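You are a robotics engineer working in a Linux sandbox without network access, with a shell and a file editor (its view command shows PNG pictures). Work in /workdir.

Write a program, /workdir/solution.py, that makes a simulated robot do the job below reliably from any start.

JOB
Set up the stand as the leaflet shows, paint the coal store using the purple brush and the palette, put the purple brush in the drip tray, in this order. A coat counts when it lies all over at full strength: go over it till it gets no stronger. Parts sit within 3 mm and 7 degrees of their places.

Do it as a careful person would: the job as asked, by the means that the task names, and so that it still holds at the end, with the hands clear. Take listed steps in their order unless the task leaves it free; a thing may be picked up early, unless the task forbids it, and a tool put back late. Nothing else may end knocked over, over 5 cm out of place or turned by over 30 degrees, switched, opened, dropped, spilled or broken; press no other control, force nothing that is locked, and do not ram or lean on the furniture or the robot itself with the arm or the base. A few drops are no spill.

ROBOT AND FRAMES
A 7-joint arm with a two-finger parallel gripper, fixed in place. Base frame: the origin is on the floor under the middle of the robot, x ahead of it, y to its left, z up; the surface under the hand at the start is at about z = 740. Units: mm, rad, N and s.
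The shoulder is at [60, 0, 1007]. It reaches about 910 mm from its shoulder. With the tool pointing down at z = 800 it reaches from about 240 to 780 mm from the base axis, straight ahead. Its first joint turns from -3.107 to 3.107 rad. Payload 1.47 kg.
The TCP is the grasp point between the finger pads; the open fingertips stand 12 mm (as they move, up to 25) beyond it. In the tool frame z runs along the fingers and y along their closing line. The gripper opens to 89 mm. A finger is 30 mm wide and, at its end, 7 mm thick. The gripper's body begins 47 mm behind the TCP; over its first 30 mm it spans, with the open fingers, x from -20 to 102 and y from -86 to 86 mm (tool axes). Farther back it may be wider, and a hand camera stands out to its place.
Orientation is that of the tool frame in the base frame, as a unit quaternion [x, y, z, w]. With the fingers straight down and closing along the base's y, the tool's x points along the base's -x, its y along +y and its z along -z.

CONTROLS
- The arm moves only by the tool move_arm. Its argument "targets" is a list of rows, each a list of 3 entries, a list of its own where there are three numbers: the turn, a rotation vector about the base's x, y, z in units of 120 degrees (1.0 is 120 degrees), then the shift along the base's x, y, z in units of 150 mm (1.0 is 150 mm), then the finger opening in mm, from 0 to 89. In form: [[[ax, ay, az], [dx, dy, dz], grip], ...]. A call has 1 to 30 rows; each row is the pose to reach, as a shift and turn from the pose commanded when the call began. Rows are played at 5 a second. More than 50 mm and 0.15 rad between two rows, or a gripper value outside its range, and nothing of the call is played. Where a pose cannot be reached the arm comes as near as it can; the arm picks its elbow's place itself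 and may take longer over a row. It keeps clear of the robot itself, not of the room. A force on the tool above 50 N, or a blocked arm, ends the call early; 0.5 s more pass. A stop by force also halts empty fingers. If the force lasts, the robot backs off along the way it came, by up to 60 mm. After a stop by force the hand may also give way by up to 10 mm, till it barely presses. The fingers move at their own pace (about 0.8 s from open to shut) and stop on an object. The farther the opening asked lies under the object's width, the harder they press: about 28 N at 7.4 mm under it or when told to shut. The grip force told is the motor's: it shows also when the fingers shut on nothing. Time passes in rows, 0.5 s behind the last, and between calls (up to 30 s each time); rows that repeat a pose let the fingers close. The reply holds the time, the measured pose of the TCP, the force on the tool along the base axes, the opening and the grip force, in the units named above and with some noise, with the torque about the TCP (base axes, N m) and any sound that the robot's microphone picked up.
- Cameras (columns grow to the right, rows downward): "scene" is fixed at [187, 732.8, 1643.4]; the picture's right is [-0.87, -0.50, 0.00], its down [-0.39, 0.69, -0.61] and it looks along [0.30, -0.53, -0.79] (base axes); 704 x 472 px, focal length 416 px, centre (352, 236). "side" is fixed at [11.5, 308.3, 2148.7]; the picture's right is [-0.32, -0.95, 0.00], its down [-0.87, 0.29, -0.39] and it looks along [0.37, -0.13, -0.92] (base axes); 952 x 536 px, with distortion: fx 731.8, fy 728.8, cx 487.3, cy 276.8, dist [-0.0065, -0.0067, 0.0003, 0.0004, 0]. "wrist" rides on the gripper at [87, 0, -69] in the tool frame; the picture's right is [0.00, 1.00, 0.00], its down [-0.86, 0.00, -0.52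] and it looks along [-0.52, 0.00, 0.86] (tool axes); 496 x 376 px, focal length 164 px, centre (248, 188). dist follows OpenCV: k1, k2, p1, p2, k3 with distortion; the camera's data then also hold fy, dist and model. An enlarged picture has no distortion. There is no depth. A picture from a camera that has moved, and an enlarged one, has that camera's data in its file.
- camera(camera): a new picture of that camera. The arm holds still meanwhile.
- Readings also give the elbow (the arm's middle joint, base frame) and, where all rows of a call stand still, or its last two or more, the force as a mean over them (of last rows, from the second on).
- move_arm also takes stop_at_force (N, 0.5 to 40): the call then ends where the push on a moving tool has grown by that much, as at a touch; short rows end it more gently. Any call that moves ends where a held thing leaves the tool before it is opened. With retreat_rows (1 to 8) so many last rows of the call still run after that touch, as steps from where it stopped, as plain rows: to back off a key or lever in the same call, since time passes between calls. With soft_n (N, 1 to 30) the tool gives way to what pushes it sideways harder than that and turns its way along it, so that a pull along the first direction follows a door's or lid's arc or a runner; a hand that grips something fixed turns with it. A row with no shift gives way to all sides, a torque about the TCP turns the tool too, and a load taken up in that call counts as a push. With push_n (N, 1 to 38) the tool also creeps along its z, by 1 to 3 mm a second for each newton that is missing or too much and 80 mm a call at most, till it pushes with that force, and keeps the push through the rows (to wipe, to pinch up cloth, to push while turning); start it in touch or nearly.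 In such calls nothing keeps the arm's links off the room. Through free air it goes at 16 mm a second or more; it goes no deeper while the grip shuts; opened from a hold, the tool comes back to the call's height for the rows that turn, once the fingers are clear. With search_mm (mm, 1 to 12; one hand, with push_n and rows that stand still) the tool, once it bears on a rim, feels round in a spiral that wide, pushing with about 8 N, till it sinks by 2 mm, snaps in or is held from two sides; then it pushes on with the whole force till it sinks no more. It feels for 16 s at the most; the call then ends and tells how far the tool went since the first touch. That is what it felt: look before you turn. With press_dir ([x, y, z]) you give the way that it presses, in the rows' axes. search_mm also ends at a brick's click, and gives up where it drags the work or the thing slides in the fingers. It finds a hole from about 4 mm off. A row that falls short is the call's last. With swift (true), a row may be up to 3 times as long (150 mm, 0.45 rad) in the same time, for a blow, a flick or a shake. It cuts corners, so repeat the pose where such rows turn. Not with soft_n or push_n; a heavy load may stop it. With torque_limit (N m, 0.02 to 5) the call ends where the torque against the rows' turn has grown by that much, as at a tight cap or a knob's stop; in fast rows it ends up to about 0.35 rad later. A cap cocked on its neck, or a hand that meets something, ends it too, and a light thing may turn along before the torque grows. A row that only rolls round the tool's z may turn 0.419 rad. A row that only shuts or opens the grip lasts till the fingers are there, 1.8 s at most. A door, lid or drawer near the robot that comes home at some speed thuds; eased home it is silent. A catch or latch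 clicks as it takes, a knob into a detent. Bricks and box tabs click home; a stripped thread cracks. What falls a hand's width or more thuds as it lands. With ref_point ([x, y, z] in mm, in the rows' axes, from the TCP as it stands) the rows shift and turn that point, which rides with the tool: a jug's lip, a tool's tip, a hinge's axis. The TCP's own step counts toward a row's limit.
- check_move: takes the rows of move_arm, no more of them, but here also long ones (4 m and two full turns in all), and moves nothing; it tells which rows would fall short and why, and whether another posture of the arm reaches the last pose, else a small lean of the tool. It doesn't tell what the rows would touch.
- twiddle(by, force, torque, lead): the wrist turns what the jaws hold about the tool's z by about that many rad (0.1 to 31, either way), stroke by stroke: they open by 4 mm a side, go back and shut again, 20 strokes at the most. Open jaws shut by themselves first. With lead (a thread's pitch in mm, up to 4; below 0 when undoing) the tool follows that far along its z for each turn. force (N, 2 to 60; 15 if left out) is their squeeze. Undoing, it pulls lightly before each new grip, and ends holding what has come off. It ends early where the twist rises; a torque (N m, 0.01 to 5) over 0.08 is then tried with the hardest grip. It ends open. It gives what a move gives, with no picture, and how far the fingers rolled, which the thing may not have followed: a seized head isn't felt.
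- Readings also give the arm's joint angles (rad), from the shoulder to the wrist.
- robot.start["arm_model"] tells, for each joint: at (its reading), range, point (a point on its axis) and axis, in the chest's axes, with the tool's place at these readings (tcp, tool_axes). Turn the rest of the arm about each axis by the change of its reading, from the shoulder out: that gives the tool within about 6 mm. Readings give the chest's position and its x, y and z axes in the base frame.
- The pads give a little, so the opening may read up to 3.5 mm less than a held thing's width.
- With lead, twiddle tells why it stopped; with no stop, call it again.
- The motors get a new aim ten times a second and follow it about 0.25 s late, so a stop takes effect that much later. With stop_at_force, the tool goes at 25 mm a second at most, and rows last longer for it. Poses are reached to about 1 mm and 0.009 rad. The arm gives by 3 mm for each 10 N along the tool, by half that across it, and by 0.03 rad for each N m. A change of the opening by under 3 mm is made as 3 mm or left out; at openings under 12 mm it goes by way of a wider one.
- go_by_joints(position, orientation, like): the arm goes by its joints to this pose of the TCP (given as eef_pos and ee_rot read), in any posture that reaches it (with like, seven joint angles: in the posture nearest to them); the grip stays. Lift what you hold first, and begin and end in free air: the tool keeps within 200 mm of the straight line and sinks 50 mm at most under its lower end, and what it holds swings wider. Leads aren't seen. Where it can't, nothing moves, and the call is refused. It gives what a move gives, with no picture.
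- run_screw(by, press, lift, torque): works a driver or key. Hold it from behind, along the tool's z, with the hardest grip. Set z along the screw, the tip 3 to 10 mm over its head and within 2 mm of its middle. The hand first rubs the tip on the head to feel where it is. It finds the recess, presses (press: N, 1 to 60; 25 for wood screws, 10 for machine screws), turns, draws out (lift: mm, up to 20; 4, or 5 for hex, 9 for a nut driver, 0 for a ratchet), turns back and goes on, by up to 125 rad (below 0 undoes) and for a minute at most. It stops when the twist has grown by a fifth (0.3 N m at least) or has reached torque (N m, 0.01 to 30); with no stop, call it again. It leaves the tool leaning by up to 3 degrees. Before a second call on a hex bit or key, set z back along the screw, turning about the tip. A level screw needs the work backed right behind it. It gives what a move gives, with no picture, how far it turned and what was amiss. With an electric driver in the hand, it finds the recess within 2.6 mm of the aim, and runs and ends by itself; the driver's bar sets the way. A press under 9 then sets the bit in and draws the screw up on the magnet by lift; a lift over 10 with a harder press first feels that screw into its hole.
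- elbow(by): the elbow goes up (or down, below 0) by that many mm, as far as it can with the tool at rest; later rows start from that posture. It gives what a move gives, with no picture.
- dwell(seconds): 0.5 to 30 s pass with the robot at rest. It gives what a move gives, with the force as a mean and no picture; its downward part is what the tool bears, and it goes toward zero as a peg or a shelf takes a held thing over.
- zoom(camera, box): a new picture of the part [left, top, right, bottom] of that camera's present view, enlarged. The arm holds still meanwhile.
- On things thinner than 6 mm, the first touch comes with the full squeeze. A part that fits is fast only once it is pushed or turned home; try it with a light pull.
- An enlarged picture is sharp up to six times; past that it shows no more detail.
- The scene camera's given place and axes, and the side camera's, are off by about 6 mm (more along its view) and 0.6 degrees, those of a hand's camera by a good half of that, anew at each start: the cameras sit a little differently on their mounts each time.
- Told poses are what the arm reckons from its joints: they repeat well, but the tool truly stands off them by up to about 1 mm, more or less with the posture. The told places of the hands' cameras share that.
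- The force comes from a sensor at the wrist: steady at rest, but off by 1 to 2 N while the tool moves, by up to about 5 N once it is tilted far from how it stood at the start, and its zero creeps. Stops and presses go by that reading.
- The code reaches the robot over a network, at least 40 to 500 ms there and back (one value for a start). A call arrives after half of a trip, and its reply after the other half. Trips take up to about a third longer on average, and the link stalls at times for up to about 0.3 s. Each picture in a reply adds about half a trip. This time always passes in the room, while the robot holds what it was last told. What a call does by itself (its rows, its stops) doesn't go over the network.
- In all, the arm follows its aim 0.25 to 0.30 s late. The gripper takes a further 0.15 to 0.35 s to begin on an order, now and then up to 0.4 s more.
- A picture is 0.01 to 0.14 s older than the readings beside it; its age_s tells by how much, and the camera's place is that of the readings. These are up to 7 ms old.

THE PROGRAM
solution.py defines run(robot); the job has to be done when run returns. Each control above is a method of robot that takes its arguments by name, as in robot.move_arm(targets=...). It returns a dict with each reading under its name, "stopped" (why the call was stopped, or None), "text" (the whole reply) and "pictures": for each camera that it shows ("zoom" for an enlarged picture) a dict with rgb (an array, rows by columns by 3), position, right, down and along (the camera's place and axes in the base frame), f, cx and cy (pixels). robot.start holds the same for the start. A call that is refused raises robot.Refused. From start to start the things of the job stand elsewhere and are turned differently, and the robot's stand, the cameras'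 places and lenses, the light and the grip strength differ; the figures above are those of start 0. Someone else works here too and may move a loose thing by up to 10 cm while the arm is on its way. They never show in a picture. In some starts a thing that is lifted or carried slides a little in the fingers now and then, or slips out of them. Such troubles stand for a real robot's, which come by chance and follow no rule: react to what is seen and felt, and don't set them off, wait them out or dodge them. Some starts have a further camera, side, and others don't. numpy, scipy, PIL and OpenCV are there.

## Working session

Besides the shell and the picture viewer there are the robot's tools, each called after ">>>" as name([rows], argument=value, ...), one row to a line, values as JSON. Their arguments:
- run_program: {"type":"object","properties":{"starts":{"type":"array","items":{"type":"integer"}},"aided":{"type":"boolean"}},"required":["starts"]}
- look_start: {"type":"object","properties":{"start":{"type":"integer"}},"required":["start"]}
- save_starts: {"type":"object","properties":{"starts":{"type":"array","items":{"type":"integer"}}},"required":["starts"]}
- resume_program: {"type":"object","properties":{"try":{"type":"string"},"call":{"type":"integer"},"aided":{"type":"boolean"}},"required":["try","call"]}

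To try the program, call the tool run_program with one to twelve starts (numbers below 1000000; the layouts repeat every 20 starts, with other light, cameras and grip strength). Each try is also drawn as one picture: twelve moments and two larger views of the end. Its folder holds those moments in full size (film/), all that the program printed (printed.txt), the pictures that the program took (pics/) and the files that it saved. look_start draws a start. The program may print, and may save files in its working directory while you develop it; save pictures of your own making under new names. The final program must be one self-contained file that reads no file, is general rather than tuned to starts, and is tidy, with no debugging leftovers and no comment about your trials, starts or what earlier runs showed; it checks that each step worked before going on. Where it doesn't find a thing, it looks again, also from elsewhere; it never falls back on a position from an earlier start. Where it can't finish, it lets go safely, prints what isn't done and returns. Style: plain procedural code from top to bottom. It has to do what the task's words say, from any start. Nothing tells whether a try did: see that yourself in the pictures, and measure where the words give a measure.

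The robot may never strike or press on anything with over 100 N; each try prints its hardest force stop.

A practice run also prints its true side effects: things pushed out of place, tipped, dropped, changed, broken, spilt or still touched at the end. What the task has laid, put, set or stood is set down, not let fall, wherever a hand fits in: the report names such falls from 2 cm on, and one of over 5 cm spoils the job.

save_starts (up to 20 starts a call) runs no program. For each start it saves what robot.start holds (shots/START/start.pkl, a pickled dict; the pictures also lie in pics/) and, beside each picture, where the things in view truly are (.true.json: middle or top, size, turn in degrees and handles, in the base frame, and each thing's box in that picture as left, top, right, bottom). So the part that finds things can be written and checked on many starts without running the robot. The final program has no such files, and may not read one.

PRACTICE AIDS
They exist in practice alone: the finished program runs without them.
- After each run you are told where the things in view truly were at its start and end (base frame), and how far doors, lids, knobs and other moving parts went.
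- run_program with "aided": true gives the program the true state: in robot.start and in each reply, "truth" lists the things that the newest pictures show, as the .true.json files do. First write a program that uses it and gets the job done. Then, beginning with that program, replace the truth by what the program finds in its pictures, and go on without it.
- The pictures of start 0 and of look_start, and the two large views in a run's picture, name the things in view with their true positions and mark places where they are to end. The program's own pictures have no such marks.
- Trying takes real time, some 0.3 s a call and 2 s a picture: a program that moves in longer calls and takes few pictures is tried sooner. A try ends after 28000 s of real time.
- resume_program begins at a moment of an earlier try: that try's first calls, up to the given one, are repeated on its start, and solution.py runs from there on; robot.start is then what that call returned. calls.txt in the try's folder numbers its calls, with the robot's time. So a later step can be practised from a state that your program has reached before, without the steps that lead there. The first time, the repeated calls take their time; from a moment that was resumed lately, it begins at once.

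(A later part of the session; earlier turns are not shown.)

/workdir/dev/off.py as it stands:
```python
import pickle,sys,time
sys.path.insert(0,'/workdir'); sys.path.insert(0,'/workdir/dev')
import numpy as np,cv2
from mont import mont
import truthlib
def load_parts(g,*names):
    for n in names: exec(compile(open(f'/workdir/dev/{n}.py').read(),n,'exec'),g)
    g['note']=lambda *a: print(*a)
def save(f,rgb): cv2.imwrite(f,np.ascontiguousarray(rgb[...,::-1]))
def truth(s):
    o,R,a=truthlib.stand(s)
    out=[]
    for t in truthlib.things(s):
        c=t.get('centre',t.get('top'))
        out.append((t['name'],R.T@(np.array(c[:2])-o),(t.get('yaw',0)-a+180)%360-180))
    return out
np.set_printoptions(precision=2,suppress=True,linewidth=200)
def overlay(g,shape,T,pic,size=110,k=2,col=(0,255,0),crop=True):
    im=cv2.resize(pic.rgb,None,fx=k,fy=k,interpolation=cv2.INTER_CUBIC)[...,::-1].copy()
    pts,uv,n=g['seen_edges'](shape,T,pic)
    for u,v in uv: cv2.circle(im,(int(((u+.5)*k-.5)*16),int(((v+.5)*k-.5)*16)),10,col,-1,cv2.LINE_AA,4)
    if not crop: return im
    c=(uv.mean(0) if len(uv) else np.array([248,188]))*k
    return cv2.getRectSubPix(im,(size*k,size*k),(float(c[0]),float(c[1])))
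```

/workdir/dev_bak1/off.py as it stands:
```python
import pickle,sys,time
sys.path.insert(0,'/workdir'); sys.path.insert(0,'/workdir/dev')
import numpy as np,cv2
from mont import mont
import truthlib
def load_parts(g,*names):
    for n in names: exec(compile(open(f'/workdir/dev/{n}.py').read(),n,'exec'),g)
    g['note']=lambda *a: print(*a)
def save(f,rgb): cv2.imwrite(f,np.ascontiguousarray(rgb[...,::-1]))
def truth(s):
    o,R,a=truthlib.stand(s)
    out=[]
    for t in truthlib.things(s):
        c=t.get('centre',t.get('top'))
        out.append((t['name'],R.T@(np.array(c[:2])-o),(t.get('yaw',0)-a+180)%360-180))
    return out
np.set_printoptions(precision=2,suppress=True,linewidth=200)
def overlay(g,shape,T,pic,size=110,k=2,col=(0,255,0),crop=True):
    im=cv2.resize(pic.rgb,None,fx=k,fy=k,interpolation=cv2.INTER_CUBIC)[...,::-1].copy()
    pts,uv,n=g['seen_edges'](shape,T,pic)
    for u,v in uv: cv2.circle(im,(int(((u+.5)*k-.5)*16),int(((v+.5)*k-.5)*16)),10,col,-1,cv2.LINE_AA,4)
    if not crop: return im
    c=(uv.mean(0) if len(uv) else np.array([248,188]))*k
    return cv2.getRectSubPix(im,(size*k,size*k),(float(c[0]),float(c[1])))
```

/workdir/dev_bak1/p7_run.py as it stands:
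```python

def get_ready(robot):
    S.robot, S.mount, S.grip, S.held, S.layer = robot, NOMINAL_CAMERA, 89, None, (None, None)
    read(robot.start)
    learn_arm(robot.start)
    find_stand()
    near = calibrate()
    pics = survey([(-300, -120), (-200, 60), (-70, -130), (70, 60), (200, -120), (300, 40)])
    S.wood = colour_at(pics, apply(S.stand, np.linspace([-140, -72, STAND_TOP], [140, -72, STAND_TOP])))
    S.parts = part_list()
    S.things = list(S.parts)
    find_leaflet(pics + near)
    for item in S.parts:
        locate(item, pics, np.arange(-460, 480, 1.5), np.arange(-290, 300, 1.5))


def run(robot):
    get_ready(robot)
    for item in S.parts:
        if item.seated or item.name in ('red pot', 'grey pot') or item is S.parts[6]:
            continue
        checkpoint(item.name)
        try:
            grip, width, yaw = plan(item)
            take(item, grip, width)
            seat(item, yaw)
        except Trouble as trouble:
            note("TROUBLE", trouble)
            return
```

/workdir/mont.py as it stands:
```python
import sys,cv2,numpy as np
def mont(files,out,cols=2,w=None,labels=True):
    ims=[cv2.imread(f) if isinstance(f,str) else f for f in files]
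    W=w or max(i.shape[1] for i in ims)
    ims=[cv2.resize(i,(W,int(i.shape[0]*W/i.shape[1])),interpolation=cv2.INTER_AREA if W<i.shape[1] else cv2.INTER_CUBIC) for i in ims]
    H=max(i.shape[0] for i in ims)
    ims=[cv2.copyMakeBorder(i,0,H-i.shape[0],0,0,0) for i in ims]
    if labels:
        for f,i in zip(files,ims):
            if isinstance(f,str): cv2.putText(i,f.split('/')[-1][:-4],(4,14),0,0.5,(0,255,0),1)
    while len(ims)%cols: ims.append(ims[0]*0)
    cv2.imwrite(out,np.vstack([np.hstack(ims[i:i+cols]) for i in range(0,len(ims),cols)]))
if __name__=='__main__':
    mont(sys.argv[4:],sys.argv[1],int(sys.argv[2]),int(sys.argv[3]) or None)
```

```bash
cd /workdir; cat dev/p4_room.py dev/p5_hands.py
```

```text
# ---------------------------------------------------------------- keeping clear

MARGINS = (1, 3, 6, 12, 24)
MAP_CORNER, MAP_CELL, MAP_SIZE = np.array([-700, -500]), 2, (550, 700)
NEIGHBOURS = [block(300, 204, 0, 28, -492, 31), block(230, 150, 0, 50, -580, -155), block(44, 32, 0, 35, -417, -109),
              block(32, 20, 0, 24, -416, -181), block(70, 50, 0, 16, 418, -112), apply(pose(-590, 165), LEAFLET.solids[0])]


def map_room(without=None):
    """Height maps of all that is on the table, one for each margin to be kept."""
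    to_stand = inv(S.stand)
    board = apply(to_stand @ S.leaflet, LEAFLET.solids[0] * [1.03, 1, 1] - [0, 4, 0])
    solids = STAND.solids + S.rack + NEIGHBOURS + [board]
    solids += [apply(to_stand @ other.T, solid) for other in others(without) for solid in other.shape.solids]
    heights = np.zeros(MAP_SIZE, np.float32)
    for corners in solids:
        mask = np.zeros(MAP_SIZE, np.uint8)
        cv2.fillConvexPoly(mask, cv2.convexHull(np.int32((corners[:, :2] - MAP_CORNER) / MAP_CELL * 16)), 1, shift=4)
        j, i = np.nonzero(mask)
        tops = ConvexHull(corners).equations
        tops = tops[tops[:, 2] > 0.4]
        z = (-(np.c_[i, j] * MAP_CELL + MAP_CORNER) @ tops[:, :2].T - tops[:, 3]) / tops[:, 2]
        heights[j, i] = np.maximum(heights[j, i], np.minimum(z.min(1), corners[:, 2].max()))
    S.maps = [cv2.dilate(heights, cv2.getStructuringElement(cv2.MORPH_ELLIPSE, (margin // MAP_CELL * 2 + 1,) * 2))
              for margin in MARGINS]


@lru_cache(None)
def hand_points(opening):
    """Points all over the hand, its camera and the wrist, in the tool's frame."""
    points = []
    for corners in gripper_solids(opening) + [block(86, 52, -135, -47, 62), block(70, 70, -170, -95, -36),
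                                              turned((48, -300), (48, -150), n=12)]:
        step = 4 if corners[:, 2].max() > 0 else 9
        grid = np.array(list(product(*[np.linspace(a, b, int((b - a) / step) + 2) for a, b in zip(corners.min(0), corners.max(0))])))
        planes = ConvexHull(corners).equations
        depth = (grid @ planes[:, :3].T + planes[:, 3]).max(1)
        points += [grid[(depth < 0.01) & (depth > -0.8 * step)], make_shape([corners], step=step).edges[:, :3], corners]
    return np.vstack(points)


def moving_points():
    """Points all over the hand and what it holds, in the tool's frame."""
    if S.held is None:
        return hand_points(int(S.grip))
    return np.vstack([hand_points(int(S.width)), apply(S.hold, S.held.shape.edges[::3, :3])])


def room(poses, points, above=1.0):
    """For each pose, how many of the margins these points keep while they stay so far above things."""
    P = apply(inv(S.stand) @ np.reshape(poses, (-1, 4, 4)), points)
    i, j = np.moveaxis(np.clip(np.rint((P[..., :2] - MAP_CORNER) / MAP_CELL).astype(int), 0, np.flip(MAP_SIZE) - 1), -1, 0)
    return sum((P[..., 2] - heights[j, i]).min(1) > above for heights in S.maps)


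def arm_is_clear(q):
    """For each posture, whether the wrist and the forearm stay off all that is on the table."""
    pivots = forward(q)[2]
    balls = np.tile(np.eye(4), (5, len(q), 1, 1))
    balls[..., :3, 3] = np.linspace(pivots[:, 4], (pivots[:, 4] + pivots[:, 3]) / 2, 5)
    return room(balls, turned((52, 0), (37, -37), (0, -52), n=8)).reshape(5, -1).min(0) >= 4


def polar(T, q):
    """A tool pose as bearing, reach, height, the hand's heading against the bearing, and its lean."""
    beta = bearing_from_shoulder(T[:3, 3])
    R = pose(rz=-beta) @ T @ pose(rx=180)
    heading = bearing([R[0, 0] + R[1, 1], R[1, 0] - R[0, 1]])
    heading += 360 * round((-np.degrees(q[6]) - heading) / 360)
    return np.r_[beta, norm(T[:2, 3] - S.pivots[0, :2]), T[2, 3], heading, turn_of(pose(rz=-heading) @ R)[:2]]


def arc(a, b, step, turn):
    """Poses from one polar pose to another, at most a step and a turn apart."""
    def poses(n):
        return np.array([pose(*S.pivots[0, :2], rz=beta) @ pose(reach, 0, z, rz=heading) @ pose(rx=lean_x, ry=lean_y) @ pose(rx=180)
                         for beta, reach, z, heading, lean_x, lean_y in np.linspace(a, b, n + 1)])
    rough = poses(12)
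    need = max(norm(np.diff(rough[:, :3, 3], axis=0), axis=1).max() / step, norm(turn_of(rough[1:] @ inv(rough[:-1])), axis=1).max() / turn)
    return poses(int(12 * need) + 1)


def travel(goal, q=None):
    """Go to a pose: up, over all that is in the way, and down. What is held stays as upright as it is."""
    q = inverse(goal)[0][0] if q is None else q
    points = moving_points()
    if S.held is not None:  # it may slide down in the fingers
        points = np.vstack([points, apply(inv(S.tool) @ raised(S.tool @ S.hold, -15), S.held.shape.edges[::3, :3])])
    ends = polar(S.tool, S.joints), polar(goal, q)
    for height, reach in product(np.arange(min(ends[0][2], ends[1][2]), TABLE_Z + 480, 15), (1000, 780, 700, 620)):
        a, b = (np.r_[p[0], min(p[1], reach), max(p[2], height), p[3:]] for p in ends)
        up, down = (np.r_[p[:2], top[2] if p[1] <= reach else min(top[2], p[2] + 60), p[3:]] for p, top in zip(ends, (a, b)))
        stops = ends[0], up, a, b, down, ends[1]
        across = np.vstack([arc(p, r, 12, 6) for p, r in zip(stops[1:4], stops[2:5])])
        if room(across, points, 15).min() >= 4:
            postures, ok = inverse(across[::3], np.linspace(S.joints, q, len(across))[::3])
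            if ok.all() and arm_is_clear(postures).all():
                break
    else:
        raise Trouble("there is no free way for the hand")
    path = []
    for p, r in zip(stops, stops[1:]):
        if abs(p - r).max() > 0.01:
            leg = list(arc(p, r, 40 if S.held is None else 30, 7.5))
            path += leg[1:] + leg[-1:]
    for k in range(0, len(path), 20):
        stopped = play([(turn_of(T @ inv(S.tool)), (T - S.tool)[:3, 3]) for T in path[k:k + 20]])
        if stopped:
            raise Trouble(stopped)
    note("travel", len(path), "rows, height", height - TABLE_Z, "joints", S.joints, "planned", q)
    if norm((goal - S.tool)[:3, 3]) > 5:
        raise Trouble("the hand did not get there")

# ---------------------------------------------------------------- picking and seating

SPARE = 14  # how much wider than a thing the fingers open
CRAMP = np.array([np.inf, 9, 4, 1.5, 0.5, 0])  # the cost of keeping only so many margins


def posture_costs(poses, points, lift):
    """How awkward each tool pose is, with the pose so much above it; infinite if it cannot be taken."""
    poses, index = np.unique(np.round(poses, 4) + 0.0, axis=0, return_inverse=True)
    costs = CRAMP[np.concatenate([room(some, points) for some in np.array_split(poses, len(poses) // 200 + 1)])]
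    free = np.isfinite(costs)
    if free.any():
        q, ok = inverse(poses[free])
        ok &= inverse(raised(poses[free], lift), q)[1] & arm_is_clear(q)
        costs[free] += np.where(ok, (q[:, 6] / 2.7) ** 4 + 0.1 * abs(q[:, 6]) + 0.3 * abs(q[:, 4])
                                + 4 * np.maximum(0, 0.95 - q[:, 3]) + 8 * np.maximum(0, 0.55 - q[:, 5]), np.inf)
    return costs[index.ravel()]


def grips_for(item, width, shifts, skews):
    """Ways to take a part across a width as it lies: the tool in the part's frame, and a cost."""
    floor = max(apply(item.T, item.shape.corners)[:, 2].min() - 4.5, TABLE_Z + 2)
    rim = item.sinks if item.place and item.place[2] < STAND_TOP else 0
    tips = oblong(31, width, tip_reach(width))
    for heading, tilt, shift in product([heading for heading, w in item.grips if w == width], item.tilts, shifts):
        G = pose(rz=heading) @ pose(x=shift) @ hand(0, tilt)
        tool = item.T @ raised(G, max(item.grip_z, rim + 2 - apply(G, tips)[:, 2].min()))
        up = [0, 0, 1] - tool[2, 1] * tool[:3, 1]
        G = inv(item.T) @ pose(*up * max(0, floor - apply(tool, tips)[:, 2].min()) / max(up[2], 0.5)) @ tool
        x, y, z = apply(inv(G), item.shape.edges[:, :3]).T
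        overlap = tip_reach(width) - z[(abs(x) < 13) & (abs(y) > width / 2 - 0.6)].min(initial=99)
        if abs(tool[2, 1]) < 0.25 and tool[2, 2] < -0.25 and overlap > 4:
            cost = 20 / overlap + abs(tilt) / 25 * (item.shape is not BRUSH) + abs(shift) / 8 + 0.5 * (width != item.grips[0][1])
            pinch = apply(G, tips).mean(0)
            for skew in skews:
                yield pose(*pinch, rz=skew) @ pose(*-pinch) @ G, cost + abs(skew) / 2


def plan(item, places, shifts=(0,), skews=(0,)):
    """The easiest grip that serves both for taking a part and for putting it at one of the places."""
    best = SimpleNamespace(cost=np.inf)
    for width in {width for _, width in item.grips}:
        ways = list(grips_for(item, width, shifts, skews))
        if not ways:
            continue
        grips, costs = map(np.array, zip(*ways))
        costs += posture_costs(item.T @ grips, np.vstack([hand_points(width + SPARE), hand_points(width)]), 60)
        few = np.argsort(costs)[:1000 // len(places)]
        grips, costs = grips[few], costs[few]
        putting = posture_costs([place @ G for G in grips for place in places], hand_points(width + 8), 50)
        total = costs[:, None] + putting.reshape(len(grips), -1)
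        i, k = np.unravel_index(total.argmin(), total.shape)
        if total[i, k] < best.cost:
            best = SimpleNamespace(cost=total[i, k], grip=grips[i], width=width, place=places[k])
    if np.isfinite(best.cost):
        note("plan", item.name, best.cost, "tilt", np.degrees(np.arctan2(best.grip[2, 0], -best.grip[2, 2])), "at", best.grip[:3, 3], "width", best.width, "place", (inv(S.stand) @ best.place)[:3, 3], bearing((inv(S.stand) @ best.place)[:, 0]))
    return best


def plan_seating(item):
    map_room(item)
    return plan(item, [S.stand @ pose(*item.place, rz=yaw) for yaw in range(0, 360, item.period or 15)])


def plan_fetching(item):
    """How to bring a part to an open spot of the table within easy reach."""
    map_room()
    spots = np.array([S.stand @ pose(x, y) for x in range(-300, 301, 20) for y in range(-160, 101, 20)])
    space = sum(room(spots, turned((r, 1), (r / 2, 1), n=16), 0) for r in (35, 50, 65))
    reach = norm(spots[:, :2, 3] - S.pivots[0, :2], axis=1)
    spots = spots[np.argsort(((reach - 520) / 90) ** 2 - space)[:8]]
    map_room(item)
    return plan(item, [spot @ pose(rz=yaw) for spot in spots for yaw in range(0, 360, 20)],
                (0, 12, -12, 24, -24), (0, 10, -10) if item.period > 90 else (0,))


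def look_at(item, T, margin=12):
    return photo(apply(T, item.shape.corners), margin)


def look_from(eyes, points):
    """Take a picture of some points from whichever of these places the camera gets to most easily."""
    map_room()
    in_room = [planes for other in others(None) for planes in placed_planes(other.shape, other.T)]
    in_room += placed_planes(LEAFLET, S.leaflet) + placed_planes(STAND, S.stand)
    in_hand = [ConvexHull(solid).equations for solid in gripper_solids(S.width)]
    in_hand += placed_planes(S.held.shape, S.hold) if S.held else []
    goals, costs = [], []
    for rank, eye in enumerate(eyes):
        if hidden(points, eye, in_room, -0.5).any():
            continue
        for heading, tilt in product(range(0, 360, 30), (0, 20, 35, -20)):
            T = S.stand @ hand(heading, tilt)
            T[:3, 3] += eye - (T @ S.mount)[:3, 3]
            rays = apply(inv(T @ S.mount), points)
            if (abs(rays[:, :2]) < rays[:, 2:] * [1.25, 0.95]).all() \
                    and not hidden(apply(inv(T), points), S.mount[:3, 3], in_hand, 3).any():
                goals.append(T)
                costs.append(0.4 * rank + norm(turn_of(T @ inv(S.tool))) / 100)
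    if goals:
        costs += posture_costs(raised(np.array(goals), -15), moving_points(), 15)
    if np.isinf(min(costs, default=np.inf)):
        return None
    travel(goals[costs.argmin()])
    return photo(points, 15)


def confirm(item, pics, reach):
    """Measure a part afresh where it should be, with one more picture."""
    pics.append(look_at(item, item.T, 10 + reach))
    T, share = refit(item, item.T, pics, reach)
    debug_fit(item, T, pics[-1])
    note("confirm", item.name, share, (inv(item.T) @ T)[:3, 3], turn_of(inv(item.T) @ T))
    item.T = T if share > 0.35 else None
    if item.T is None:
        raise Trouble(f"the {item.name} is not where it was")


def guarded(goal, force=6):
    if move(goal, 10, stop_at_force=force):
        raise Trouble("the hand met something")


def take(item, way):
    if np.isinf(way.cost):
        raise Trouble(f"there is no way to hold the {item.name}")
    grip, width = way.grip, way.width

    def over(gap):
        tool = item.T @ grip
        tips = apply(tool, oblong(31, width, tip_reach(width + SPARE)))
        return raised(tool, apply(item.T, item.shape.corners)[:, 2].max() + gap - tips[:, 2].min())

    fingers(width + SPARE)
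    map_room()
    travel(over(max(20, 80 - np.ptp(apply(item.T, item.shape.corners)[:, 2]))))
    pics = []
    confirm(item, pics, 6)
    guarded(over(6))
    confirm(item, pics, 3)
    guarded(item.T @ grip)
    fingers(width - 8)
    note("gripped", S.width, S.reply["grasp_force"], S.reply["wrist_force"])
    S.taken_from, item.T = item.T, None
    if not -(7 if item.shape is SPONGE else 3) < S.width - width < 7:
        raise Trouble(f"the {item.name} is not between the fingers")
    S.held, S.hold = item, inv(S.tool) @ S.taken_from
    S.hold[1, 3] -= apply(S.hold, [0, 0, grip[2, 3]])[1]


def check_hold():
    """Measure how the held thing sits in the fingers: it may have slid in them."""
    item = S.held
    T = S.tool @ S.hold
    corners = apply(T, item.shape.corners)
    pic = photo(np.vstack([corners, corners - [0, 0, 20]]), 6)
    firm = fit(item.shape, T, [pic], (0.6, 0.3, 0.6, 0.3, 0.3, 0.6), about=S.tool)
    slid = [fit(item.shape, raised(T, -slide), [pic], (3, 0.7, 3, 1, 4 + slide / 3, 2), about=S.tool) for slide in range(0, 35, 5)]
    T, share = max([firm] + [(T, share - 0.1) for T, share in slid], key=lambda found: found[1])
    note("hold", firm[1], np.array([f[1] for f in slid]), (inv(S.tool) @ T)[:3, 3] - S.hold[:3, 3], turn_of(inv(S.tool) @ T @ inv(S.hold)), S.width)
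    debug_fit(item, T, pic)
    if share < 0.3:
        raise Trouble(f"the {item.name} is not seen in the fingers")
    S.hold = inv(S.tool) @ T


def aim(item, place):
    """Where the held part has to go, measured from just above that place."""
    local = inv(S.stand) @ place
    held = placed_planes(item.shape, S.tool @ S.hold)
    if item.place[2] > STAND_TOP:
        base = S.parts[S.parts.index(item) - 1]
        T, share = fit(base.shape, base.T, [look_at(base, base.T)], (1.5, 1.5, 1, 0, 0, 3),
                       blockers=held + blockers_of(base, base.T[:3, 3]))
        note("base here", share, (inv(base.T) @ T)[:3, 3], turn_of(inv(base.T) @ T))
        return T @ pose(z=item.place[2] - base.place[2], rz=round(bearing((inv(T) @ place)[:, 0]) / 90) * 90)
    spot = apply(S.stand, [*item.place[:2], STAND_TOP])
    pic = photo(spot, 75)
    stand, share = fit(STAND, S.stand, [pic], (1.5, 1.5, 1, 0, 0, 0.3), S.stand @ local, held + blockers_of(item, spot)[:-1])
    note("stand here", share, (inv(S.stand @ local) @ stand @ local)[:3, 3])
    debug_fit(SimpleNamespace(name="stand", shape=STAND), stand, pic)
    return stand @ local


def press_home():
    """Press down gently, giving way to the sides, till the hand sinks no more."""
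    for _ in range(6):
        height = S.tool[2, 3]
        stopped = play([(np.zeros(3), np.zeros(3))] * 10, push_n=3, soft_n=1, press_dir=[0, 0, -1])
        note("  pressed", height - S.tool[2, 3], S.reply["wrist_force"], S.reply.get("mean force"), stopped)
        if height - S.tool[2, 3] < 1:
            break


def release():
    S.held = None
    fingers(S.width + 10)
    move(raised(S.tool, 45), 10)


def set_down(place):
    """Put what is held down on something flat."""
    item = S.held
    map_room()
    travel(raised(place, 40) @ inv(S.hold))
    if not move(raised(place, 2) @ inv(S.hold), 4, stop_at_force=2):
        press_home()
    release()
    item.T = place


def seat(item, place):
    map_room()
    for miss in [np.zeros(3)] * 2 + [*ring(1.6, 0, n=6), *ring(3, 0, n=8)]:
        travel(raised(place, item.sinks + 35) @ inv(S.hold))
        check_hold()
        target = aim(item, place)
        if not move(pose(*miss) @ raised(target, item.sinks + 2) @ inv(S.hold), 10, stop_at_force=3):
            note("  free", S.reply["wrist_force"], S.reply.get("mean force"))
            press_home()
        note("seating", miss, (inv(target) @ S.tool @ S.hold)[:3, 3], turn_of(inv(target) @ S.tool @ S.hold))
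        if (inv(target) @ S.tool @ S.hold)[2, 3] < 2:
            break
    else:
        raise Trouble(f"the {item.name} does not go into its place")
    release()
    check_seat(item, target)


def check_seat(item, target):
    """See that a part stands level and deep in its place."""
    pic = look_at(item, target, 16)
    blockers = blockers_of(item, target[:3, 3])
    lean, turn = 4 if item.shape is BRUSH else 1, 3 * (item.period > 0)
    level = fit(item.shape, target, [pic], (1.2, 1.2, 0.7, lean, lean, turn), blockers=blockers)
    askew = fit(item.shape, raised(target, 3), [pic], (4, 4, 5, 12, 12, 2 * turn), blockers=blockers)
    note("seated", level[1], (inv(target) @ level[0])[:3, 3], turn_of(inv(target) @ level[0]), "or", askew[1], (inv(target) @ askew[0])[:3, 3], turn_of(inv(target) @ askew[0]))
    debug_fit(item, level[0], pic)
    item.done = level[1] > max(0.35, askew[1] - 0.12)
    item.T = level[0] if item.done else askew[0] if askew[1] > 0.45 else None
    note_truth(item)
    if not item.done:
        raise Trouble(f"the {item.name} does not sit in its place")


def get_clear():
    """After a trouble: set down what is held, where it was taken if possible, and lift the hand."""
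    item = S.held
    if item is not None:
        try:
            map_room()
            travel(raised(S.taken_from, 35) @ inv(S.hold))
        except Trouble:
            pass
        move(raised(S.tool, TABLE_Z - apply(S.tool @ S.hold, item.shape.corners)[:, 2].min() - 3), 4, stop_at_force=2)
    release()


def is_tape(pic, T):
    """Whether a picture shows the yellow tape at the foot of the front gable of a store that stands at T."""
    colour = colour_at([pic], apply(T, TAPE)) - S.wood
    note("tape?", colour)
    return colour[0] > -1 and colour[2] < -0.15


def find_tape():
    """Look at one gable of the coal store, and turn its frame so that the taped one is at the front."""
    for T in sorted([S.store.T, S.store.T @ pose(rz=180)], key=lambda T: norm(apply(T, [0, -99, 0]) - S.pivots[0])):
        eyes = [apply(T, [x, -y, z]) for y, z in ((170, 170), (150, 220), (220, 280)) for x in (0, 70, -70)]
        pic = look_from(eyes, apply(T, np.vstack([TAPE, [0, -31, 66]])))
        if pic is not None:
            S.store.T = T
            confirm(S.store, [pic], 6)
            if not is_tape(pic, S.store.T):
                S.store.T = S.store.T @ pose(rz=180)
            return
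    raise Trouble("the coal store's gables cannot be seen")
```

```bash
cd /workdir; cat dev/p6_paint.py dev/p7_run.py dev/hook.py dev/x0.py; diff dev/x0.py dev/x1.py; cat lg.sh
```

```text
# ---------------------------------------------------------------- painting

def brush_pose(frame, tip, heading, pitch):
    """The brush with its tip at a point of a frame, pointing along heading and down by pitch."""
    return frame @ pose(*tip, rz=heading) @ pose(ry=90 + pitch) @ pose(z=-150)


def easiest(places, lift):
    """Of several places for the held thing, the one that is easiest for the arm."""
    costs = posture_costs(np.array(places) @ inv(S.hold), hand_points(int(S.width)), lift) + 0.05 * np.arange(len(places))
    note("easiest", costs)
    if np.isinf(costs.min()):
        raise Trouble(f"the {S.held.name} cannot be brought there")
    return places[costs.argmin()]

# ---------------------------------------------------------------- the job

SURVEY = (-300, -120), (-200, 60), (-70, -130), (70, 60), (200, -120), (300, 40)


def get_ready(robot):
    S.robot, S.mount, S.grip, S.held, S.looks = robot, NOMINAL_CAMERA, 89, None, 0
    read(robot.start)
    learn_arm(robot.start)
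    list_things()
    find_stand()
    near = calibrate()
    pics = survey(SURVEY)
    S.wood = colour_at(pics, apply(S.stand, np.linspace([-140, -72, STAND_TOP], [140, -72, STAND_TOP])))
    find_leaflet(pics + near)
    for item in S.things:
        locate(item, pics)
    S.rack = [apply(inv(S.stand) @ item.T, block(32, 64, z - 5, z + 5, 11)) for item in S.things for z in (33, 102)
              if item.shape is BRUSH and item.T is not None]


def look_again():
    """Survey the table from other places than before, and find what is not where it was."""
    S.looks += 1
    fingers(89)
    move(raised(S.tool, max(0, TABLE_Z + 260 - S.tool[2, 3])))
    pics = survey(np.add(SURVEY, apply(pose(rz=140 * S.looks), [45, 0, 0])[:2]))
    for item in S.things:
        if item.T is not None and not item.done and item.shape is not BRUSH and likeness(item, item.T, pics)[1] < 0.42:
            item.T = None
    for item in S.things:
        if item.T is None:
            locate(item, pics)


def put_in_place(item):
    if item is S.store:
        find_tape()
    way = plan_seating(item)
    if way.cost > 6:
        detour = plan_fetching(item)
        if detour.cost + 3 < way.cost:
            take(item, detour)
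            set_down(detour.place)
            confirm(item, [], 9)
            way = plan_seating(item)
    take(item, way)
    seat(item, way.place)


def persist(step, item):
    """Do a step with a thing, and try again after troubles."""
    for attempt in range(5):
        try:
            if item.T is None:
                look_again()
            if item.T is None:
                raise Trouble(f"the {item.name} was not found")
            return step(item)
        except Trouble as trouble:
            note("TROUBLE", trouble)
            get_clear()
            if attempt == 4:
                raise


def run(robot):
    get_ready(robot)
    try:
        for item in S.parts:
            if not item.done:
                checkpoint(item.name)
                persist(put_in_place, item)
        checkpoint("painting")
    except Trouble as trouble:
        note("GAVE UP", trouble)


import pickle, time, os
np.set_printoptions(precision=2, suppress=True, linewidth=200)
_log = []
def note(*a):
    with open("log.txt", "a") as f:
        print(f"[{S.reply.get('clock')}]", *[round(float(v), 2) if isinstance(v, (float, np.floating)) else v for v in a], file=f)
def debug_fit(item, T, pic):
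    k = 2
    im = cv2.resize(pic.rgb, None, fx=k, fy=k, interpolation=cv2.INTER_CUBIC)[..., ::-1].copy()
    for u, v in seen_edges(item.shape, T, pic)[1]:
        cv2.circle(im, (int(((u + .5) * k - .5) * 16), int(((v + .5) * k - .5) * 16)), 14, (0, 255, 0), -1, cv2.LINE_AA, 4)
    _log.append(1)
    note('   fit picture', len(_log))
    cv2.imwrite(f"fit{len(_log):03d}_{item.name.replace(' ', '_')}.jpg", im)
    tr = [t for t in S.reply.get("truth", [])]
    pickle.dump(dict(name=item.name, T=T, pic=SimpleNamespace(**{k: v for k, v in vars(pic).items() if k != "clear"}), stand=S.stand, held=S.held is item, width=S.width, truth=tr), open(f"fit{len(_log):03d}.pkl", "wb"))

def note_truth(item):
    if "truth" not in S.reply: return
    S.reply = S.robot.dwell(seconds=0.5)
    key = {"brown pot": "brown", "red pot": "red paint", "cream pot": "cream", "grey pot": "grey", "red brush": "round brush"}.get(item.name, item.name)
    for t in S.reply.get("truth", []):
        if key in t["name"]:
            c = apply(inv(S.stand), t.get("centre", t.get("top")))
            note("      TRUTH", t["name"], c, "yaw", (t.get("yaw", 0) - bearing(S.stand[:, 0]) + 180) % 360 - 180, "tilt", t.get("tilt"), "foot", t.get("foot_top_z"))
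class _Count:
    def __init__(self, robot, n=0):
        self._r, self.n, self.start, self.Refused = robot, n, robot.start, robot.Refused
    def __getattr__(self, name):
        f = getattr(self._r, name)
        def g(**k):
            self.n += 1
            return f(**k)
        return g
def checkpoint(label):
    if hasattr(S.robot, "n"):
        note("CHECKPOINT", S.robot.n, label)
        pickle.dump({k: v for k, v in vars(S).items() if k not in ("robot", "layer", "maps")}, open(f"state{S.robot.n}.pkl", "wb"))
_run, _get_ready = run, get_ready
def get_ready(robot):
    if robot.start["clock"] > 1:
        folder, n = open("/workdir/resume.txt").read().split()
        vars(S).update(pickle.load(open(f"/workdir/runs/{folder}/state{n}.pkl", "rb")))
        S.robot, S.layer = _Count(robot, int(n)), (None, None)
        old, held = S.things, S.held
        list_things()
        for item, was in zip(S.things, old):
            item.T, item.done = was.T, was.done
            if was.period == 360: item.period = 360
            if was is held: S.held = item
    else:
        _get_ready(_Count(robot))
exec(open('/workdir/dev/p7_run.py').read())
def snap(name, pic):
    cv2.imwrite(name + '.png', pic.rgb[..., ::-1]); pic.__dict__.pop('clear', None); pickle.dump((pic, S.store.T, S.tool @ S.hold), open(name + '.pkl', 'wb'))
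def gable_photo():
    T = S.store.T
    return look_from([apply(T, [x, -y, z]) for y, z in ((150, 110), (160, 150), (190, 190)) for x in (0, 50, -50)], apply(T, np.vstack([TAPE, [[-22, -29, 47], [22, -29, 47], [0, -31, 66]]])))

def head(): return photo(apply(S.tool @ S.hold, [[0, 0, 130], [0, 0, 150]]), 22)
def tip(frame): return apply(inv(frame) @ S.tool @ S.hold, [0, 0, 150])
def dip():
    map_room()
    place = brush_pose(S.palette.T, (0, 0, 18), bearing((inv(S.palette.T) @ S.stand)[:, 0]) + 90, 45)
    travel(raised(place, 12) @ inv(S.hold))
    move(raised(place, 4) @ inv(S.hold), 10)
    st = move(raised(place, -1) @ inv(S.hold), 0.4, stop_at_force=1)
    note('dip', st, tip(S.palette.T), S.reply['wrist_force'])
    move(raised(place, 20) @ inv(S.hold))
def at(x, d, z): return brush_pose(S.store.T, (x, -29 + d, z), 90, 15) @ inv(S.hold)
def wall(name):
    pic = gable_photo()
    T, share = fit(STORE, S.store.T, [pic], (1.5, 1.5, 0.5, 0.3, 0.3, 3), blockers=blockers_of(S.store, S.store.T[:3, 3]))
    t = [t for t in S.reply['truth'] if 'store' in t['name']]
    note('store', name, share, (inv(S.store.T) @ T)[:3, 3], turn_of(inv(S.store.T) @ T), t and (t[0]['centre'], t[0]['yaw'], t[0]['tilt']))
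    S.store.T = T
    im = plan_view(pic, T @ pose(y=-29, rx=90), np.arange(-28, 28, 0.2), np.arange(-2, 70, 0.2), 0)[0][::-1]
    cv2.imwrite(f'w_{name}.png', im[..., ::-1]); snap('g_' + name, pic)
def path(points, step):
    """points (x, d, z) joined by rows of about step mm"""
    P = [np.array(points[0], float)]
    for p in points[1:]:
        P += list(np.linspace(P[-1], p, int(np.ceil(norm(np.subtract(p, P[-1])) / step)) + 1)[1:])
    goals = [at(*p) for p in P[1:]]
    for k in range(0, len(goals), 30):
        st = play([(np.zeros(3), (G - S.tool)[:3, 3]) for G in goals[k:k + 30]])
    note('path', len(goals), st)
35a36,53
> def run(robot):
>     get_ready(robot)
>     path([(0, -15, 40), (-16, -4, 38), (-16, 0.8, 38), (16, 0.8, 38), (16, -15, 38)], 4)
>     wall('1')
>     travel(at(0, -15, 20))
>     path([(0, -15, 20), (-16, -4, 16), (-16, 0.8, 16), (16, 0.8, 16), (16, -15, 16)], 4)
>     wall('2')
>     travel(at(0, -15, 20))
>     path([(0, -15, 20), (-16, -4, 16), (-16, 0.8, 16), (16, 0.8, 16), (-16, 0.8, 16), (16, 0.8, 16), (16, -15, 16)], 4)
>     wall('3')
>     dip()
>     travel(at(0, -15, 20))
>     path([(0, -15, 20), (-16, -4, 16), (-16, 0.8, 16), (16, 0.8, 16), (16, -15, 16)], 4)
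>     wall('4')
>     dip()
>     travel(at(0, -15, 20))
>     path([(0, -15, 20), (-16, -4, 38), (-16, 0.8, 38), (16, 0.8, 38), (16, -15, 38)], 1)
>     wall('5')
grep -v -E "candidate|calibration|fit picture|leaflet" /workdir/runs/$1/log.txt | tail -n +3
```

```bash
cd /workdir; ls runs/021_start0 runs/021_start0/film | head -60; cat runs/021_start0/printed.txt | tail -30; sh lg.sh 021_start0; python3 mont.py tmp_m.png 5 280 runs/021_start0/w_*.png; cat resume.txt
```

```text
runs/021_start0:
calls.txt
film
film.png
g_1.pkl
g_1.png
g_2.pkl
g_2.png
g_3.pkl
g_3.png
g_4.pkl
g_4.png
g_5.pkl
g_5.png
log.txt
pics
printed.txt
solution.py
w_1.png
w_2.png
w_3.png
w_4.png
w_5.png

runs/021_start0/film:
00_592s.png
01_592s.png
02_628s.png
03_628s.png
04_665s.png
05_665s.png
06_706s.png
07_706s.png
08_743s.png
09_743s.png
10_747s.png
11_747s.png
[622.0] store 1 0.76 [ 0.08 -0.18  0.13] [ 0.05 -0.18 -0.19] ([549.0, 265.0, 837.0], -90.0, 0)
[630.4] travel 31 rows, height 214.76 joints [-1.11 -0.49  1.66  2.25  0.65  0.94  0.14] planned [0.63 0.06 0.   2.29 0.02 0.79 0.6 ]
[634.8] path 19 None
[643.1] travel 31 rows, height 210.2 joints [-1.3  -0.2   1.84  2.33 -0.22  0.6  -1.89] planned [ 0.55  0.05 -0.    2.32 -0.51  0.66 -1.68]
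[643.1] store 2 0.82 [-0.15  0.41  0.1 ] [ 0.04 -0.17  0.1 ] ([549.0, 265.0, 837.0], -90.0, 0)
[651.6] travel 31 rows, height 214.77 joints [-1.11 -0.53  1.66  2.24  0.67  0.96  0.12] planned [0.63 0.06 0.   2.28 0.02 0.79 0.6 ]
[659.8] path 35 None
[668.2] travel 31 rows, height 210.4 joints [-1.29 -0.2   1.83  2.33 -0.2   0.61 -1.91] planned [ 0.55  0.06 -0.    2.31 -0.51  0.66 -1.68]
[668.2] store 3 0.83 [ 0.29 -0.16  0.12] [ 0.05 -0.16 -0.34] ([549.0, 265.0, 837.0], -90.0, 0)
[677.4] travel 33 rows, height 244.15 joints [-2.02 -1.    1.92  1.46  0.87  1.85 -0.17] planned [0.34 0.58 0.01 1.52 0.17 1.53 0.29]
[681.5] dip stopped in row 12: the force on the tool changed by as much as was asked; the commanded pose now lies on the row's line, as far along as the tool got [-0.06 -0.35 18.81] [0.2, 0.5, 0.2]
[687.2] travel 17 rows, height 259.78 joints [-1.11 -0.93  1.53  2.2   1.02  1.25 -0.1 ] planned [0.63 0.06 0.   2.28 0.01 0.79 0.62]
[691.6] path 19 None
[700.3] travel 31 rows, height 225.6 joints [-1.17 -0.35  1.71  2.34  0.06  0.59 -2.09] planned [ 0.56  0.06 -0.    2.31 -0.51  0.67 -1.68]
[700.3] store 4 0.8 [ 0.3   0.02 -0.02] [ 0.01 -0.1   0.47] ([549.0, 265.0, 837.0], -89.0, 0)
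[709.1] travel 33 rows, height 244.15 joints [-2.01 -1.04  1.87  1.46  0.9   1.89 -0.19] planned [0.34 0.58 0.01 1.52 0.17 1.53 0.29]
[713.2] dip stopped in row 13: the force on the tool changed by as much as was asked; the commanded pose now lies on the row's line, as far along as the tool got [-0.65  0.2  18.52] [0.5, 0.6, 0.5]
[719.0] travel 17 rows, height 259.72 joints [-1.12 -1.04  1.49  2.19  1.09  1.33 -0.15] planned [0.63 0.06 0.   2.28 0.01 0.79 0.61]
[736.8] path 80 None
[746.5] travel 34 rows, height 271.06 joints [-1.15 -0.39  1.68  2.34  0.13  0.59 -2.15] planned [ 0.55  0.05 -0.    2.32 -0.51  0.66 -1.68]
[746.5] store 5 0.81 [-0.22  0.07 -0.09] [ 0.04 -0.11 -0.44] ([549.0, 265.0, 837.0], -90.0, 0)
020_start0 338
```

View /workdir/tmp_m.png

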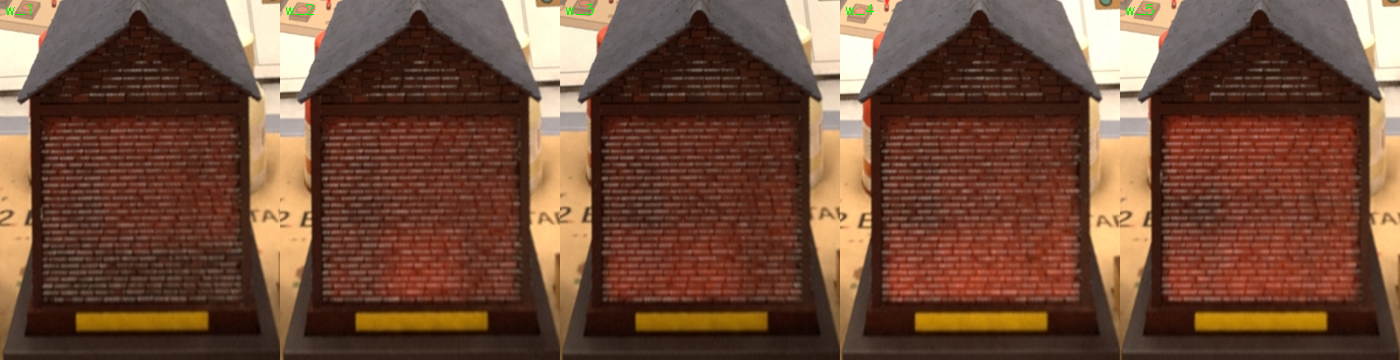

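View /workdir/start0/pics/000_scene.png

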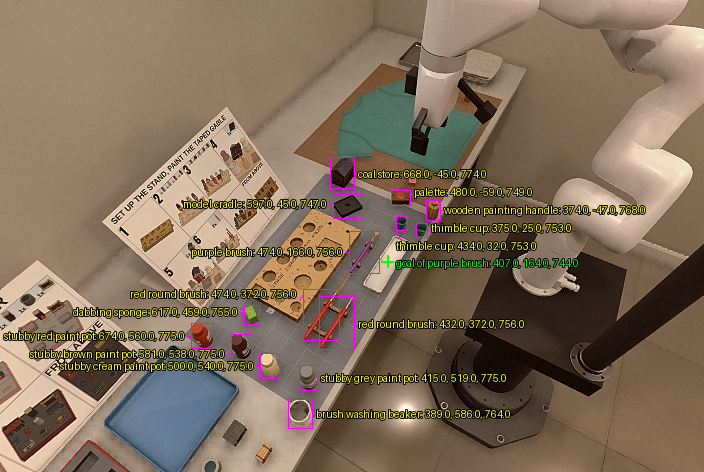

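```bash
cd /workdir; ls runs/019_start0 runs/020_start0 | grep -v pkl; sh lg.sh 019_start0; sh lg.sh 020_start0; sed -n '/^def run/,$p' runs/020_start0/solution.py | sed -n '/^def run/,/^import pickle/p' | tail -40
```

```text
runs/019_start0:
calls.txt
dip00.png
dip06.png
dip08.png
dip09.png
dip10.png
dip11.png
dip12.png
dip13.png
dip14.png
dip99.png
film
film.png
fit001_purple_brush.jpg
fit002_purple_brush.jpg
fit003_purple_brush.jpg
gable0.png
log.txt
pics
printed.txt
solution.py
tip0.png

runs/020_start0:
a0.png
b0.png
b1.png
b2.png
b3.png
b4.png
b5.png
b6.png
b7.png
b8.png
calls.txt
film
film.png
gable1.png
log.txt
pics
printed.txt
solution.py
[569.9] confirm purple brush 0.53 [-0.28  0.42  0.44] [-0.82  0.    0.  ]
[573.4] confirm purple brush 0.71 [-0.3   0.07  0.11] [ 0.69 -0.09  0.  ]
[577.1] gripped 9.6 27.9 [0.6, 0.3, 0.1]
[578.4] hold 0.84 [0.83 0.76 0.76 0.58 0.62 0.55 0.6 ] [ 0.23  0.17 -0.05] [-0.    0.06 -0.13] 9.6
[591.7] travel 45 rows, height 230.3 joints [-1.58 -0.1   2.12  2.32 -0.38  0.63 -1.77] planned [ 0.55  0.05 -0.    2.32 -0.51  0.66 -1.68]
[591.7] CHECKPOINT 331 brush taken
[591.7] easiest [1.58 4.17 1.64 9.3  1.77 9.35 1.84  inf]
[600.2] travel 31 rows, height 241.3 joints [-2.12 -0.82  2.14  1.47  0.69  1.76 -0.07] planned [0.34 0.57 0.01 1.51 0.17 1.56 0.29]
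[603.1] dip 10 None [ 0.23  0.14 28.31] [0.2, 0.5, -0.2] [0.26, 0.57, -0.2] [-0.08, 0.05, 0.04] 
[605.8] dip 4 None [ 0.1  -0.05 22.01] [0.0, 0.4, -0.3] [-0.04, 0.28, -0.21] [-0.06, 0.02, 0.03] 
[608.4] dip 2 None [ 0.05 -0.25 19.71] [0.0, 0.7, -0.2] [-0.02, 0.59, -0.23] [-0.11, 0.01, 0.06] 
[611.0] dip 1 None [ 0.15 -0.25 19.71] [0.0, 0.7, -0.2] [0.01, 0.59, -0.23] [-0.1, 0.02, 0.06] 
[613.6] dip 0 None [ 0.28 -0.95 19.12] [-0.2, 0.6, 2.3] [-0.42, 0.57, 2.36] [-0.08, -0.06, 0.05] int angles: [-2.115, -0.857, 2.152, 1.497, 0.714, 1.717, -0.079]
elbow: [222.0, 183.0, 1177.0]
chest position: [0.0, 0.0, 1007.0]
chest axes: [[1.0, 0.0, 0.0001], [0.0, 1.0, 0.0], [-0.0001, 0.0, 1.0]]
[616.2] dip -1 None [-0.22  0.1  17.72] [-0.5, 0.6, 2.6] [-0.56, 0.65, 2.45] [-0.06, -0.11, 0.05] 
[618.9] dip -2 None [-0.45  0.2  16.02] [-0.8, 0.4, 2.9] [-1.25, 0.43, 3.25] [-0.06, -0.08, 0.04] 
[621.5] dip -3 None [ 0.   -0.7  14.61] [-1.0, 0.2, 2.9] [-1.41, 0.13, 3.32] [-0.06, -0.09, 0.02] 
[624.1] dip -4 None [ 0.1  -0.75 14.22] [-0.6, 0.2, 2.4] [-0.76, 0.25, 2.6] [-0.04, -0.07, 0.02] 
[625.4] CHECKPOINT 362 dipped
[609.4] travel 16 rows, height 251.8 joints [-1.06 -0.35  1.62  2.24  0.47  0.93  0.27] planned [0.62 0.02 0.   2.27 0.02 0.85 0.59]
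[609.4] CHECKPOINT 338 before wall
[612.2] wall -4 None [ 0.49 -3.61 39.75] [-0.26 -0.02 -0.29] ([549.0, 265.0, 837.0], 0)
[614.8] wall -2.5 None [-0.11 -2.81 40.04] [-0.32  0.24 -0.34] ([549.0, 265.0, 837.0], 0)
[617.4] wall -1.7 None [ 0.31 -1.41 39.95] [-0.17  0.14 -0.13] ([549.0, 265.0, 837.0], 0)
[620.0] wall -0.9 None [ 0.22 -1.51 39.05] [-0.01  0.09 -0.09] ([549.0, 265.0, 837.0], 0)
[622.6] wall 0 None [ 0.72 -0.02 39.87] [-0.49 -0.07  0.01] ([549.0, 265.0, 837.0], 0)
[625.2] wall 0.8 None [ 0.13  0.49 39.86] [-0.16 -0.29 -0.25] ([549.0, 265.0, 837.0], 0)
[627.9] wall 1.6 None [-0.56  1.6  39.95] [-0.   -0.08 -0.14] ([550.0, 265.0, 837.0], 1)
[630.5] wall 2.4 None [ 0.45  1.89 39.67] [-0.18 -0.07 -0.05] ([550.0, 265.0, 837.0], 1)
[633.1] wall 3.2 None [ 0.76  3.98 39.88] [-0.79 -0.5  -0.3 ] ([552.0, 265.0, 838.0], 2)
[642.2] travel 30 rows, height 211.14 joints [-1.36 -0.16  1.9   2.33 -0.28  0.61 -1.84] planned [ 0.55  0.05 -0.    2.32 -0.51  0.66 -1.68]
[642.2] CHECKPOINT 369 touched
def run(robot):
    get_ready(robot)
    W = S.store.T
    dip()
    snap('a0', head())
    def at(x, d, z): return brush_pose(W, (x, -29 + d, z), 90, 15) @ inv(S.hold)
    travel(at(0, -15, 40))
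    checkpoint('before wall')
    for k, d in enumerate((-4, -2.5, -1.7, -0.9, 0, 0.8, 1.6, 2.4, 3.2)):
        st = move(at(0, d, 40), 10)
        read(S.robot.dwell(seconds=1))
        snap(f'b{k}', head())
        t = [t for t in S.reply['truth'] if 'store' in t['name']]
        note('wall', d, st, tip(W) + [0, 29, 0], apply(inv(pose(rz=bearing(W[:, 0]))), S.reply.get('mean force')), t and (t[0]['centre'], t[0]['tilt']))
    move(at(0, -15, 40))
    snap('gable1', gable_photo())
    checkpoint('touched')


import pickle, time, os
```

```bash
cd /workdir; python3 mont.py tmp_m.png 3 496 runs/019_start0/fit003_purple_brush.jpg runs/019_start0/tip0.png runs/019_start0/dip10.png runs/020_start0/a0.png runs/020_start0/b5.png runs/021_start0/g_5.png
```

```text
(no output)
```

View /workdir/tmp_m.png

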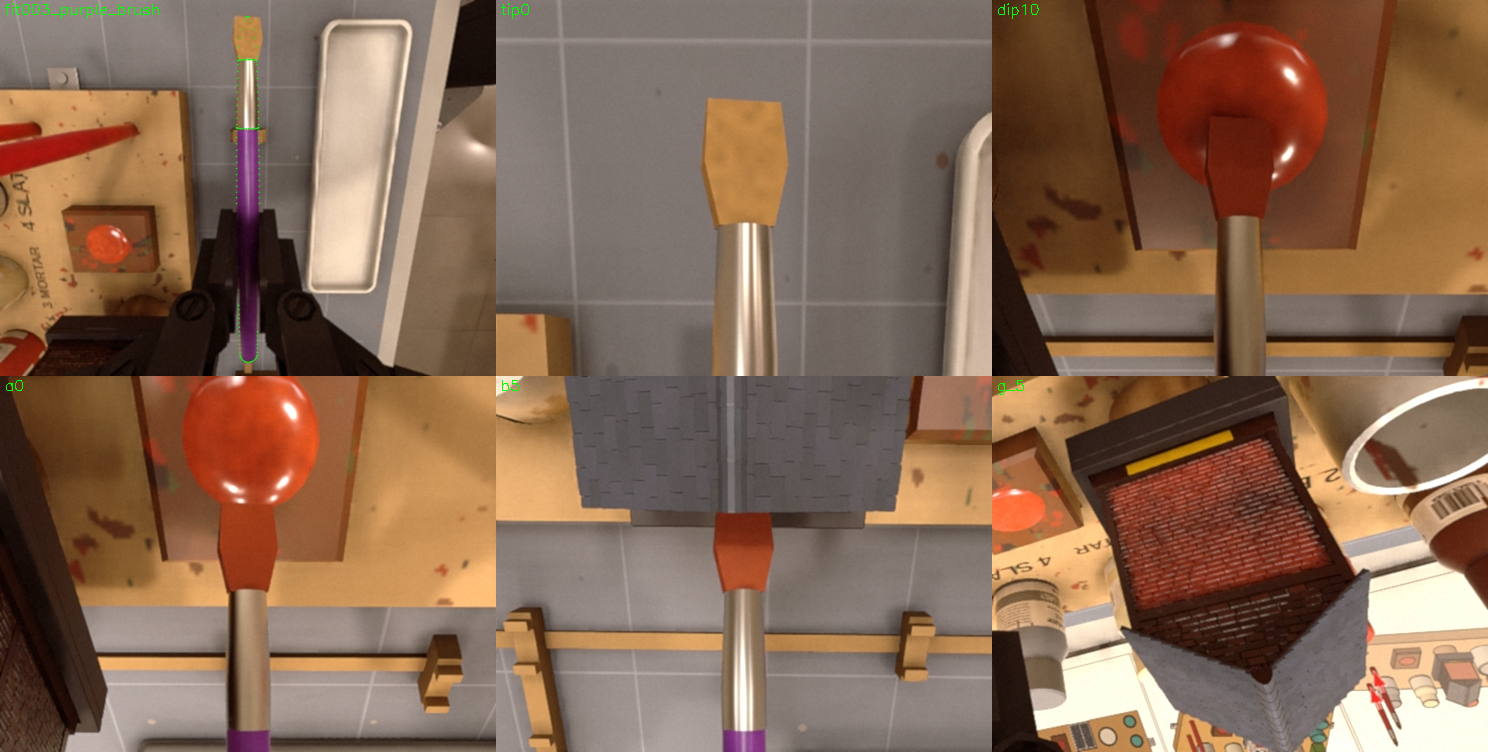

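```bash
cd /workdir; sed -n '/^def run/,/^import pickle/p' runs/019_start0/solution.py | tail -42 | head -24; cat dev/t_plan.py dev/t_state.py
```

```text
def run(robot):
    get_ready(robot)
    map_room(S.brush)
    way = plan(S.brush, [brush_pose(S.store.T, (0, -29, 8), 90, 15)])
    take(S.brush, way)
    move(raised(S.tool, 60))
    check_hold()
    snap('tip0', photo(apply(S.tool @ S.hold, [[0, 0, 130], [0, 0, 150]]), 12))
    snap('gable0', gable_photo())
    checkpoint('brush taken')
    map_room()
    dip = easiest([brush_pose(S.palette.T, (0, 0, 18), bearing((inv(S.palette.T) @ S.stand)[:, 0]) + h, p) for p in (45, 35) for h in (90, 80, 100, 70)], 30)
    travel(raised(dip, 25) @ inv(S.hold))
    for z in (10, 4, 2, 1, 0, -1, -2, -3, -4):
        st = move(raised(dip, z) @ inv(S.hold), 10, stop_at_force=3)
        read(S.robot.dwell(seconds=1))
        note('dip', z, st, apply(inv(S.palette.T) @ S.tool @ S.hold, [0, 0, 150]), S.reply['wrist_force'], S.reply.get('mean force'), S.reply['wrist_torque'], S.reply['text'][-200:] if z == 0 else '')
        snap(f'dip{10 - z:02d}', photo(apply(S.tool @ S.hold, [[0, 0, 130], [0, 0, 150]]), 18))
    move(raised(dip, 30) @ inv(S.hold))
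    snap('dip99', photo(apply(S.tool @ S.hold, [[0, 0, 130], [0, 0, 150]]), 18))
    checkpoint('dipped')


import pickle, time, os
from off import *
load_parts(globals(),'p1_base','p2_stand','p3_parts','p4_room','p5_hands')
key={'brown pot':'brown','red pot':'red paint','cream pot':'cream','grey pot':'grey','thimble cup':'cup','coal store':'store','drip tray':'tray','red brush':'round brush'}
def setup(s):
    st=pickle.load(open(f'/workdir/shots/{s}/start.pkl','rb')); learn_arm(st); read(st); S.held=None; S.grip=89
    S.stand,S.leaflet=pickle.load(open(f'/workdir/sv/l{s}.pkl','rb'))
    tr=truth(s); list_things()
    for it in S.things:
        k=[i for i,t in enumerate(tr) if key.get(it.name,it.name) in t[0]][0]; n,xy,y=tr.pop(k)
        it.T=S.stand@(pose(*xy)@on_side(16,75) if it.shape is BRUSH else pose(*xy,rz=y))
    S.rack = [apply(inv(S.stand) @ item.T, block(32, 64, z - 5, z + 5, 11)) for item in S.things for z in (33, 102) if item.shape is BRUSH]
    S.store.period=360
if __name__=='__main__':
  note=lambda *a:None
  def tl(p): return '' if np.isinf(p.cost) else f" t{np.degrees(np.arctan2(p.grip[2, 0], -p.grip[2, 2])):.0f} s{norm(p.grip[:2,3]):.0f}"
  for s in map(int,sys.argv[1:]):
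    t0=time.time(); setup(s); out=[]
    for it in S.parts:
        p=plan_seating(it)
        if p.cost>4.5:
            f=plan_fetching(it); out.append(f'{it.name} {p.cost:.1f}{tl(p)} fetch {f.cost:.1f}{tl(f)}')
            if f.cost<p.cost:
                it.T=f.place; out[-1]+=f' to {(inv(S.stand)@it.T)[:2,3]} then {plan_seating(it).cost:.1f}'
        it.T=S.stand@pose(*it.place)
    print(s,' | '.join(out),round(time.time()-t0,1),flush=True)
from off import *
import glob
load_parts(globals(),'p1_base','p2_stand','p3_parts','p4_room','p5_hands',*[f[13:-3] for f in glob.glob('/workdir/dev/p6_*.py')])
def load(run,n):
    vars(S).update(pickle.load(open(f'/workdir/runs/{run}/state{n}.pkl','rb')))
    old,held=S.things,S.held
    list_things()
    for item, was in zip(S.things, old):
        item.T, item.done = was.T, was.done
        if was is held: S.held=item
```

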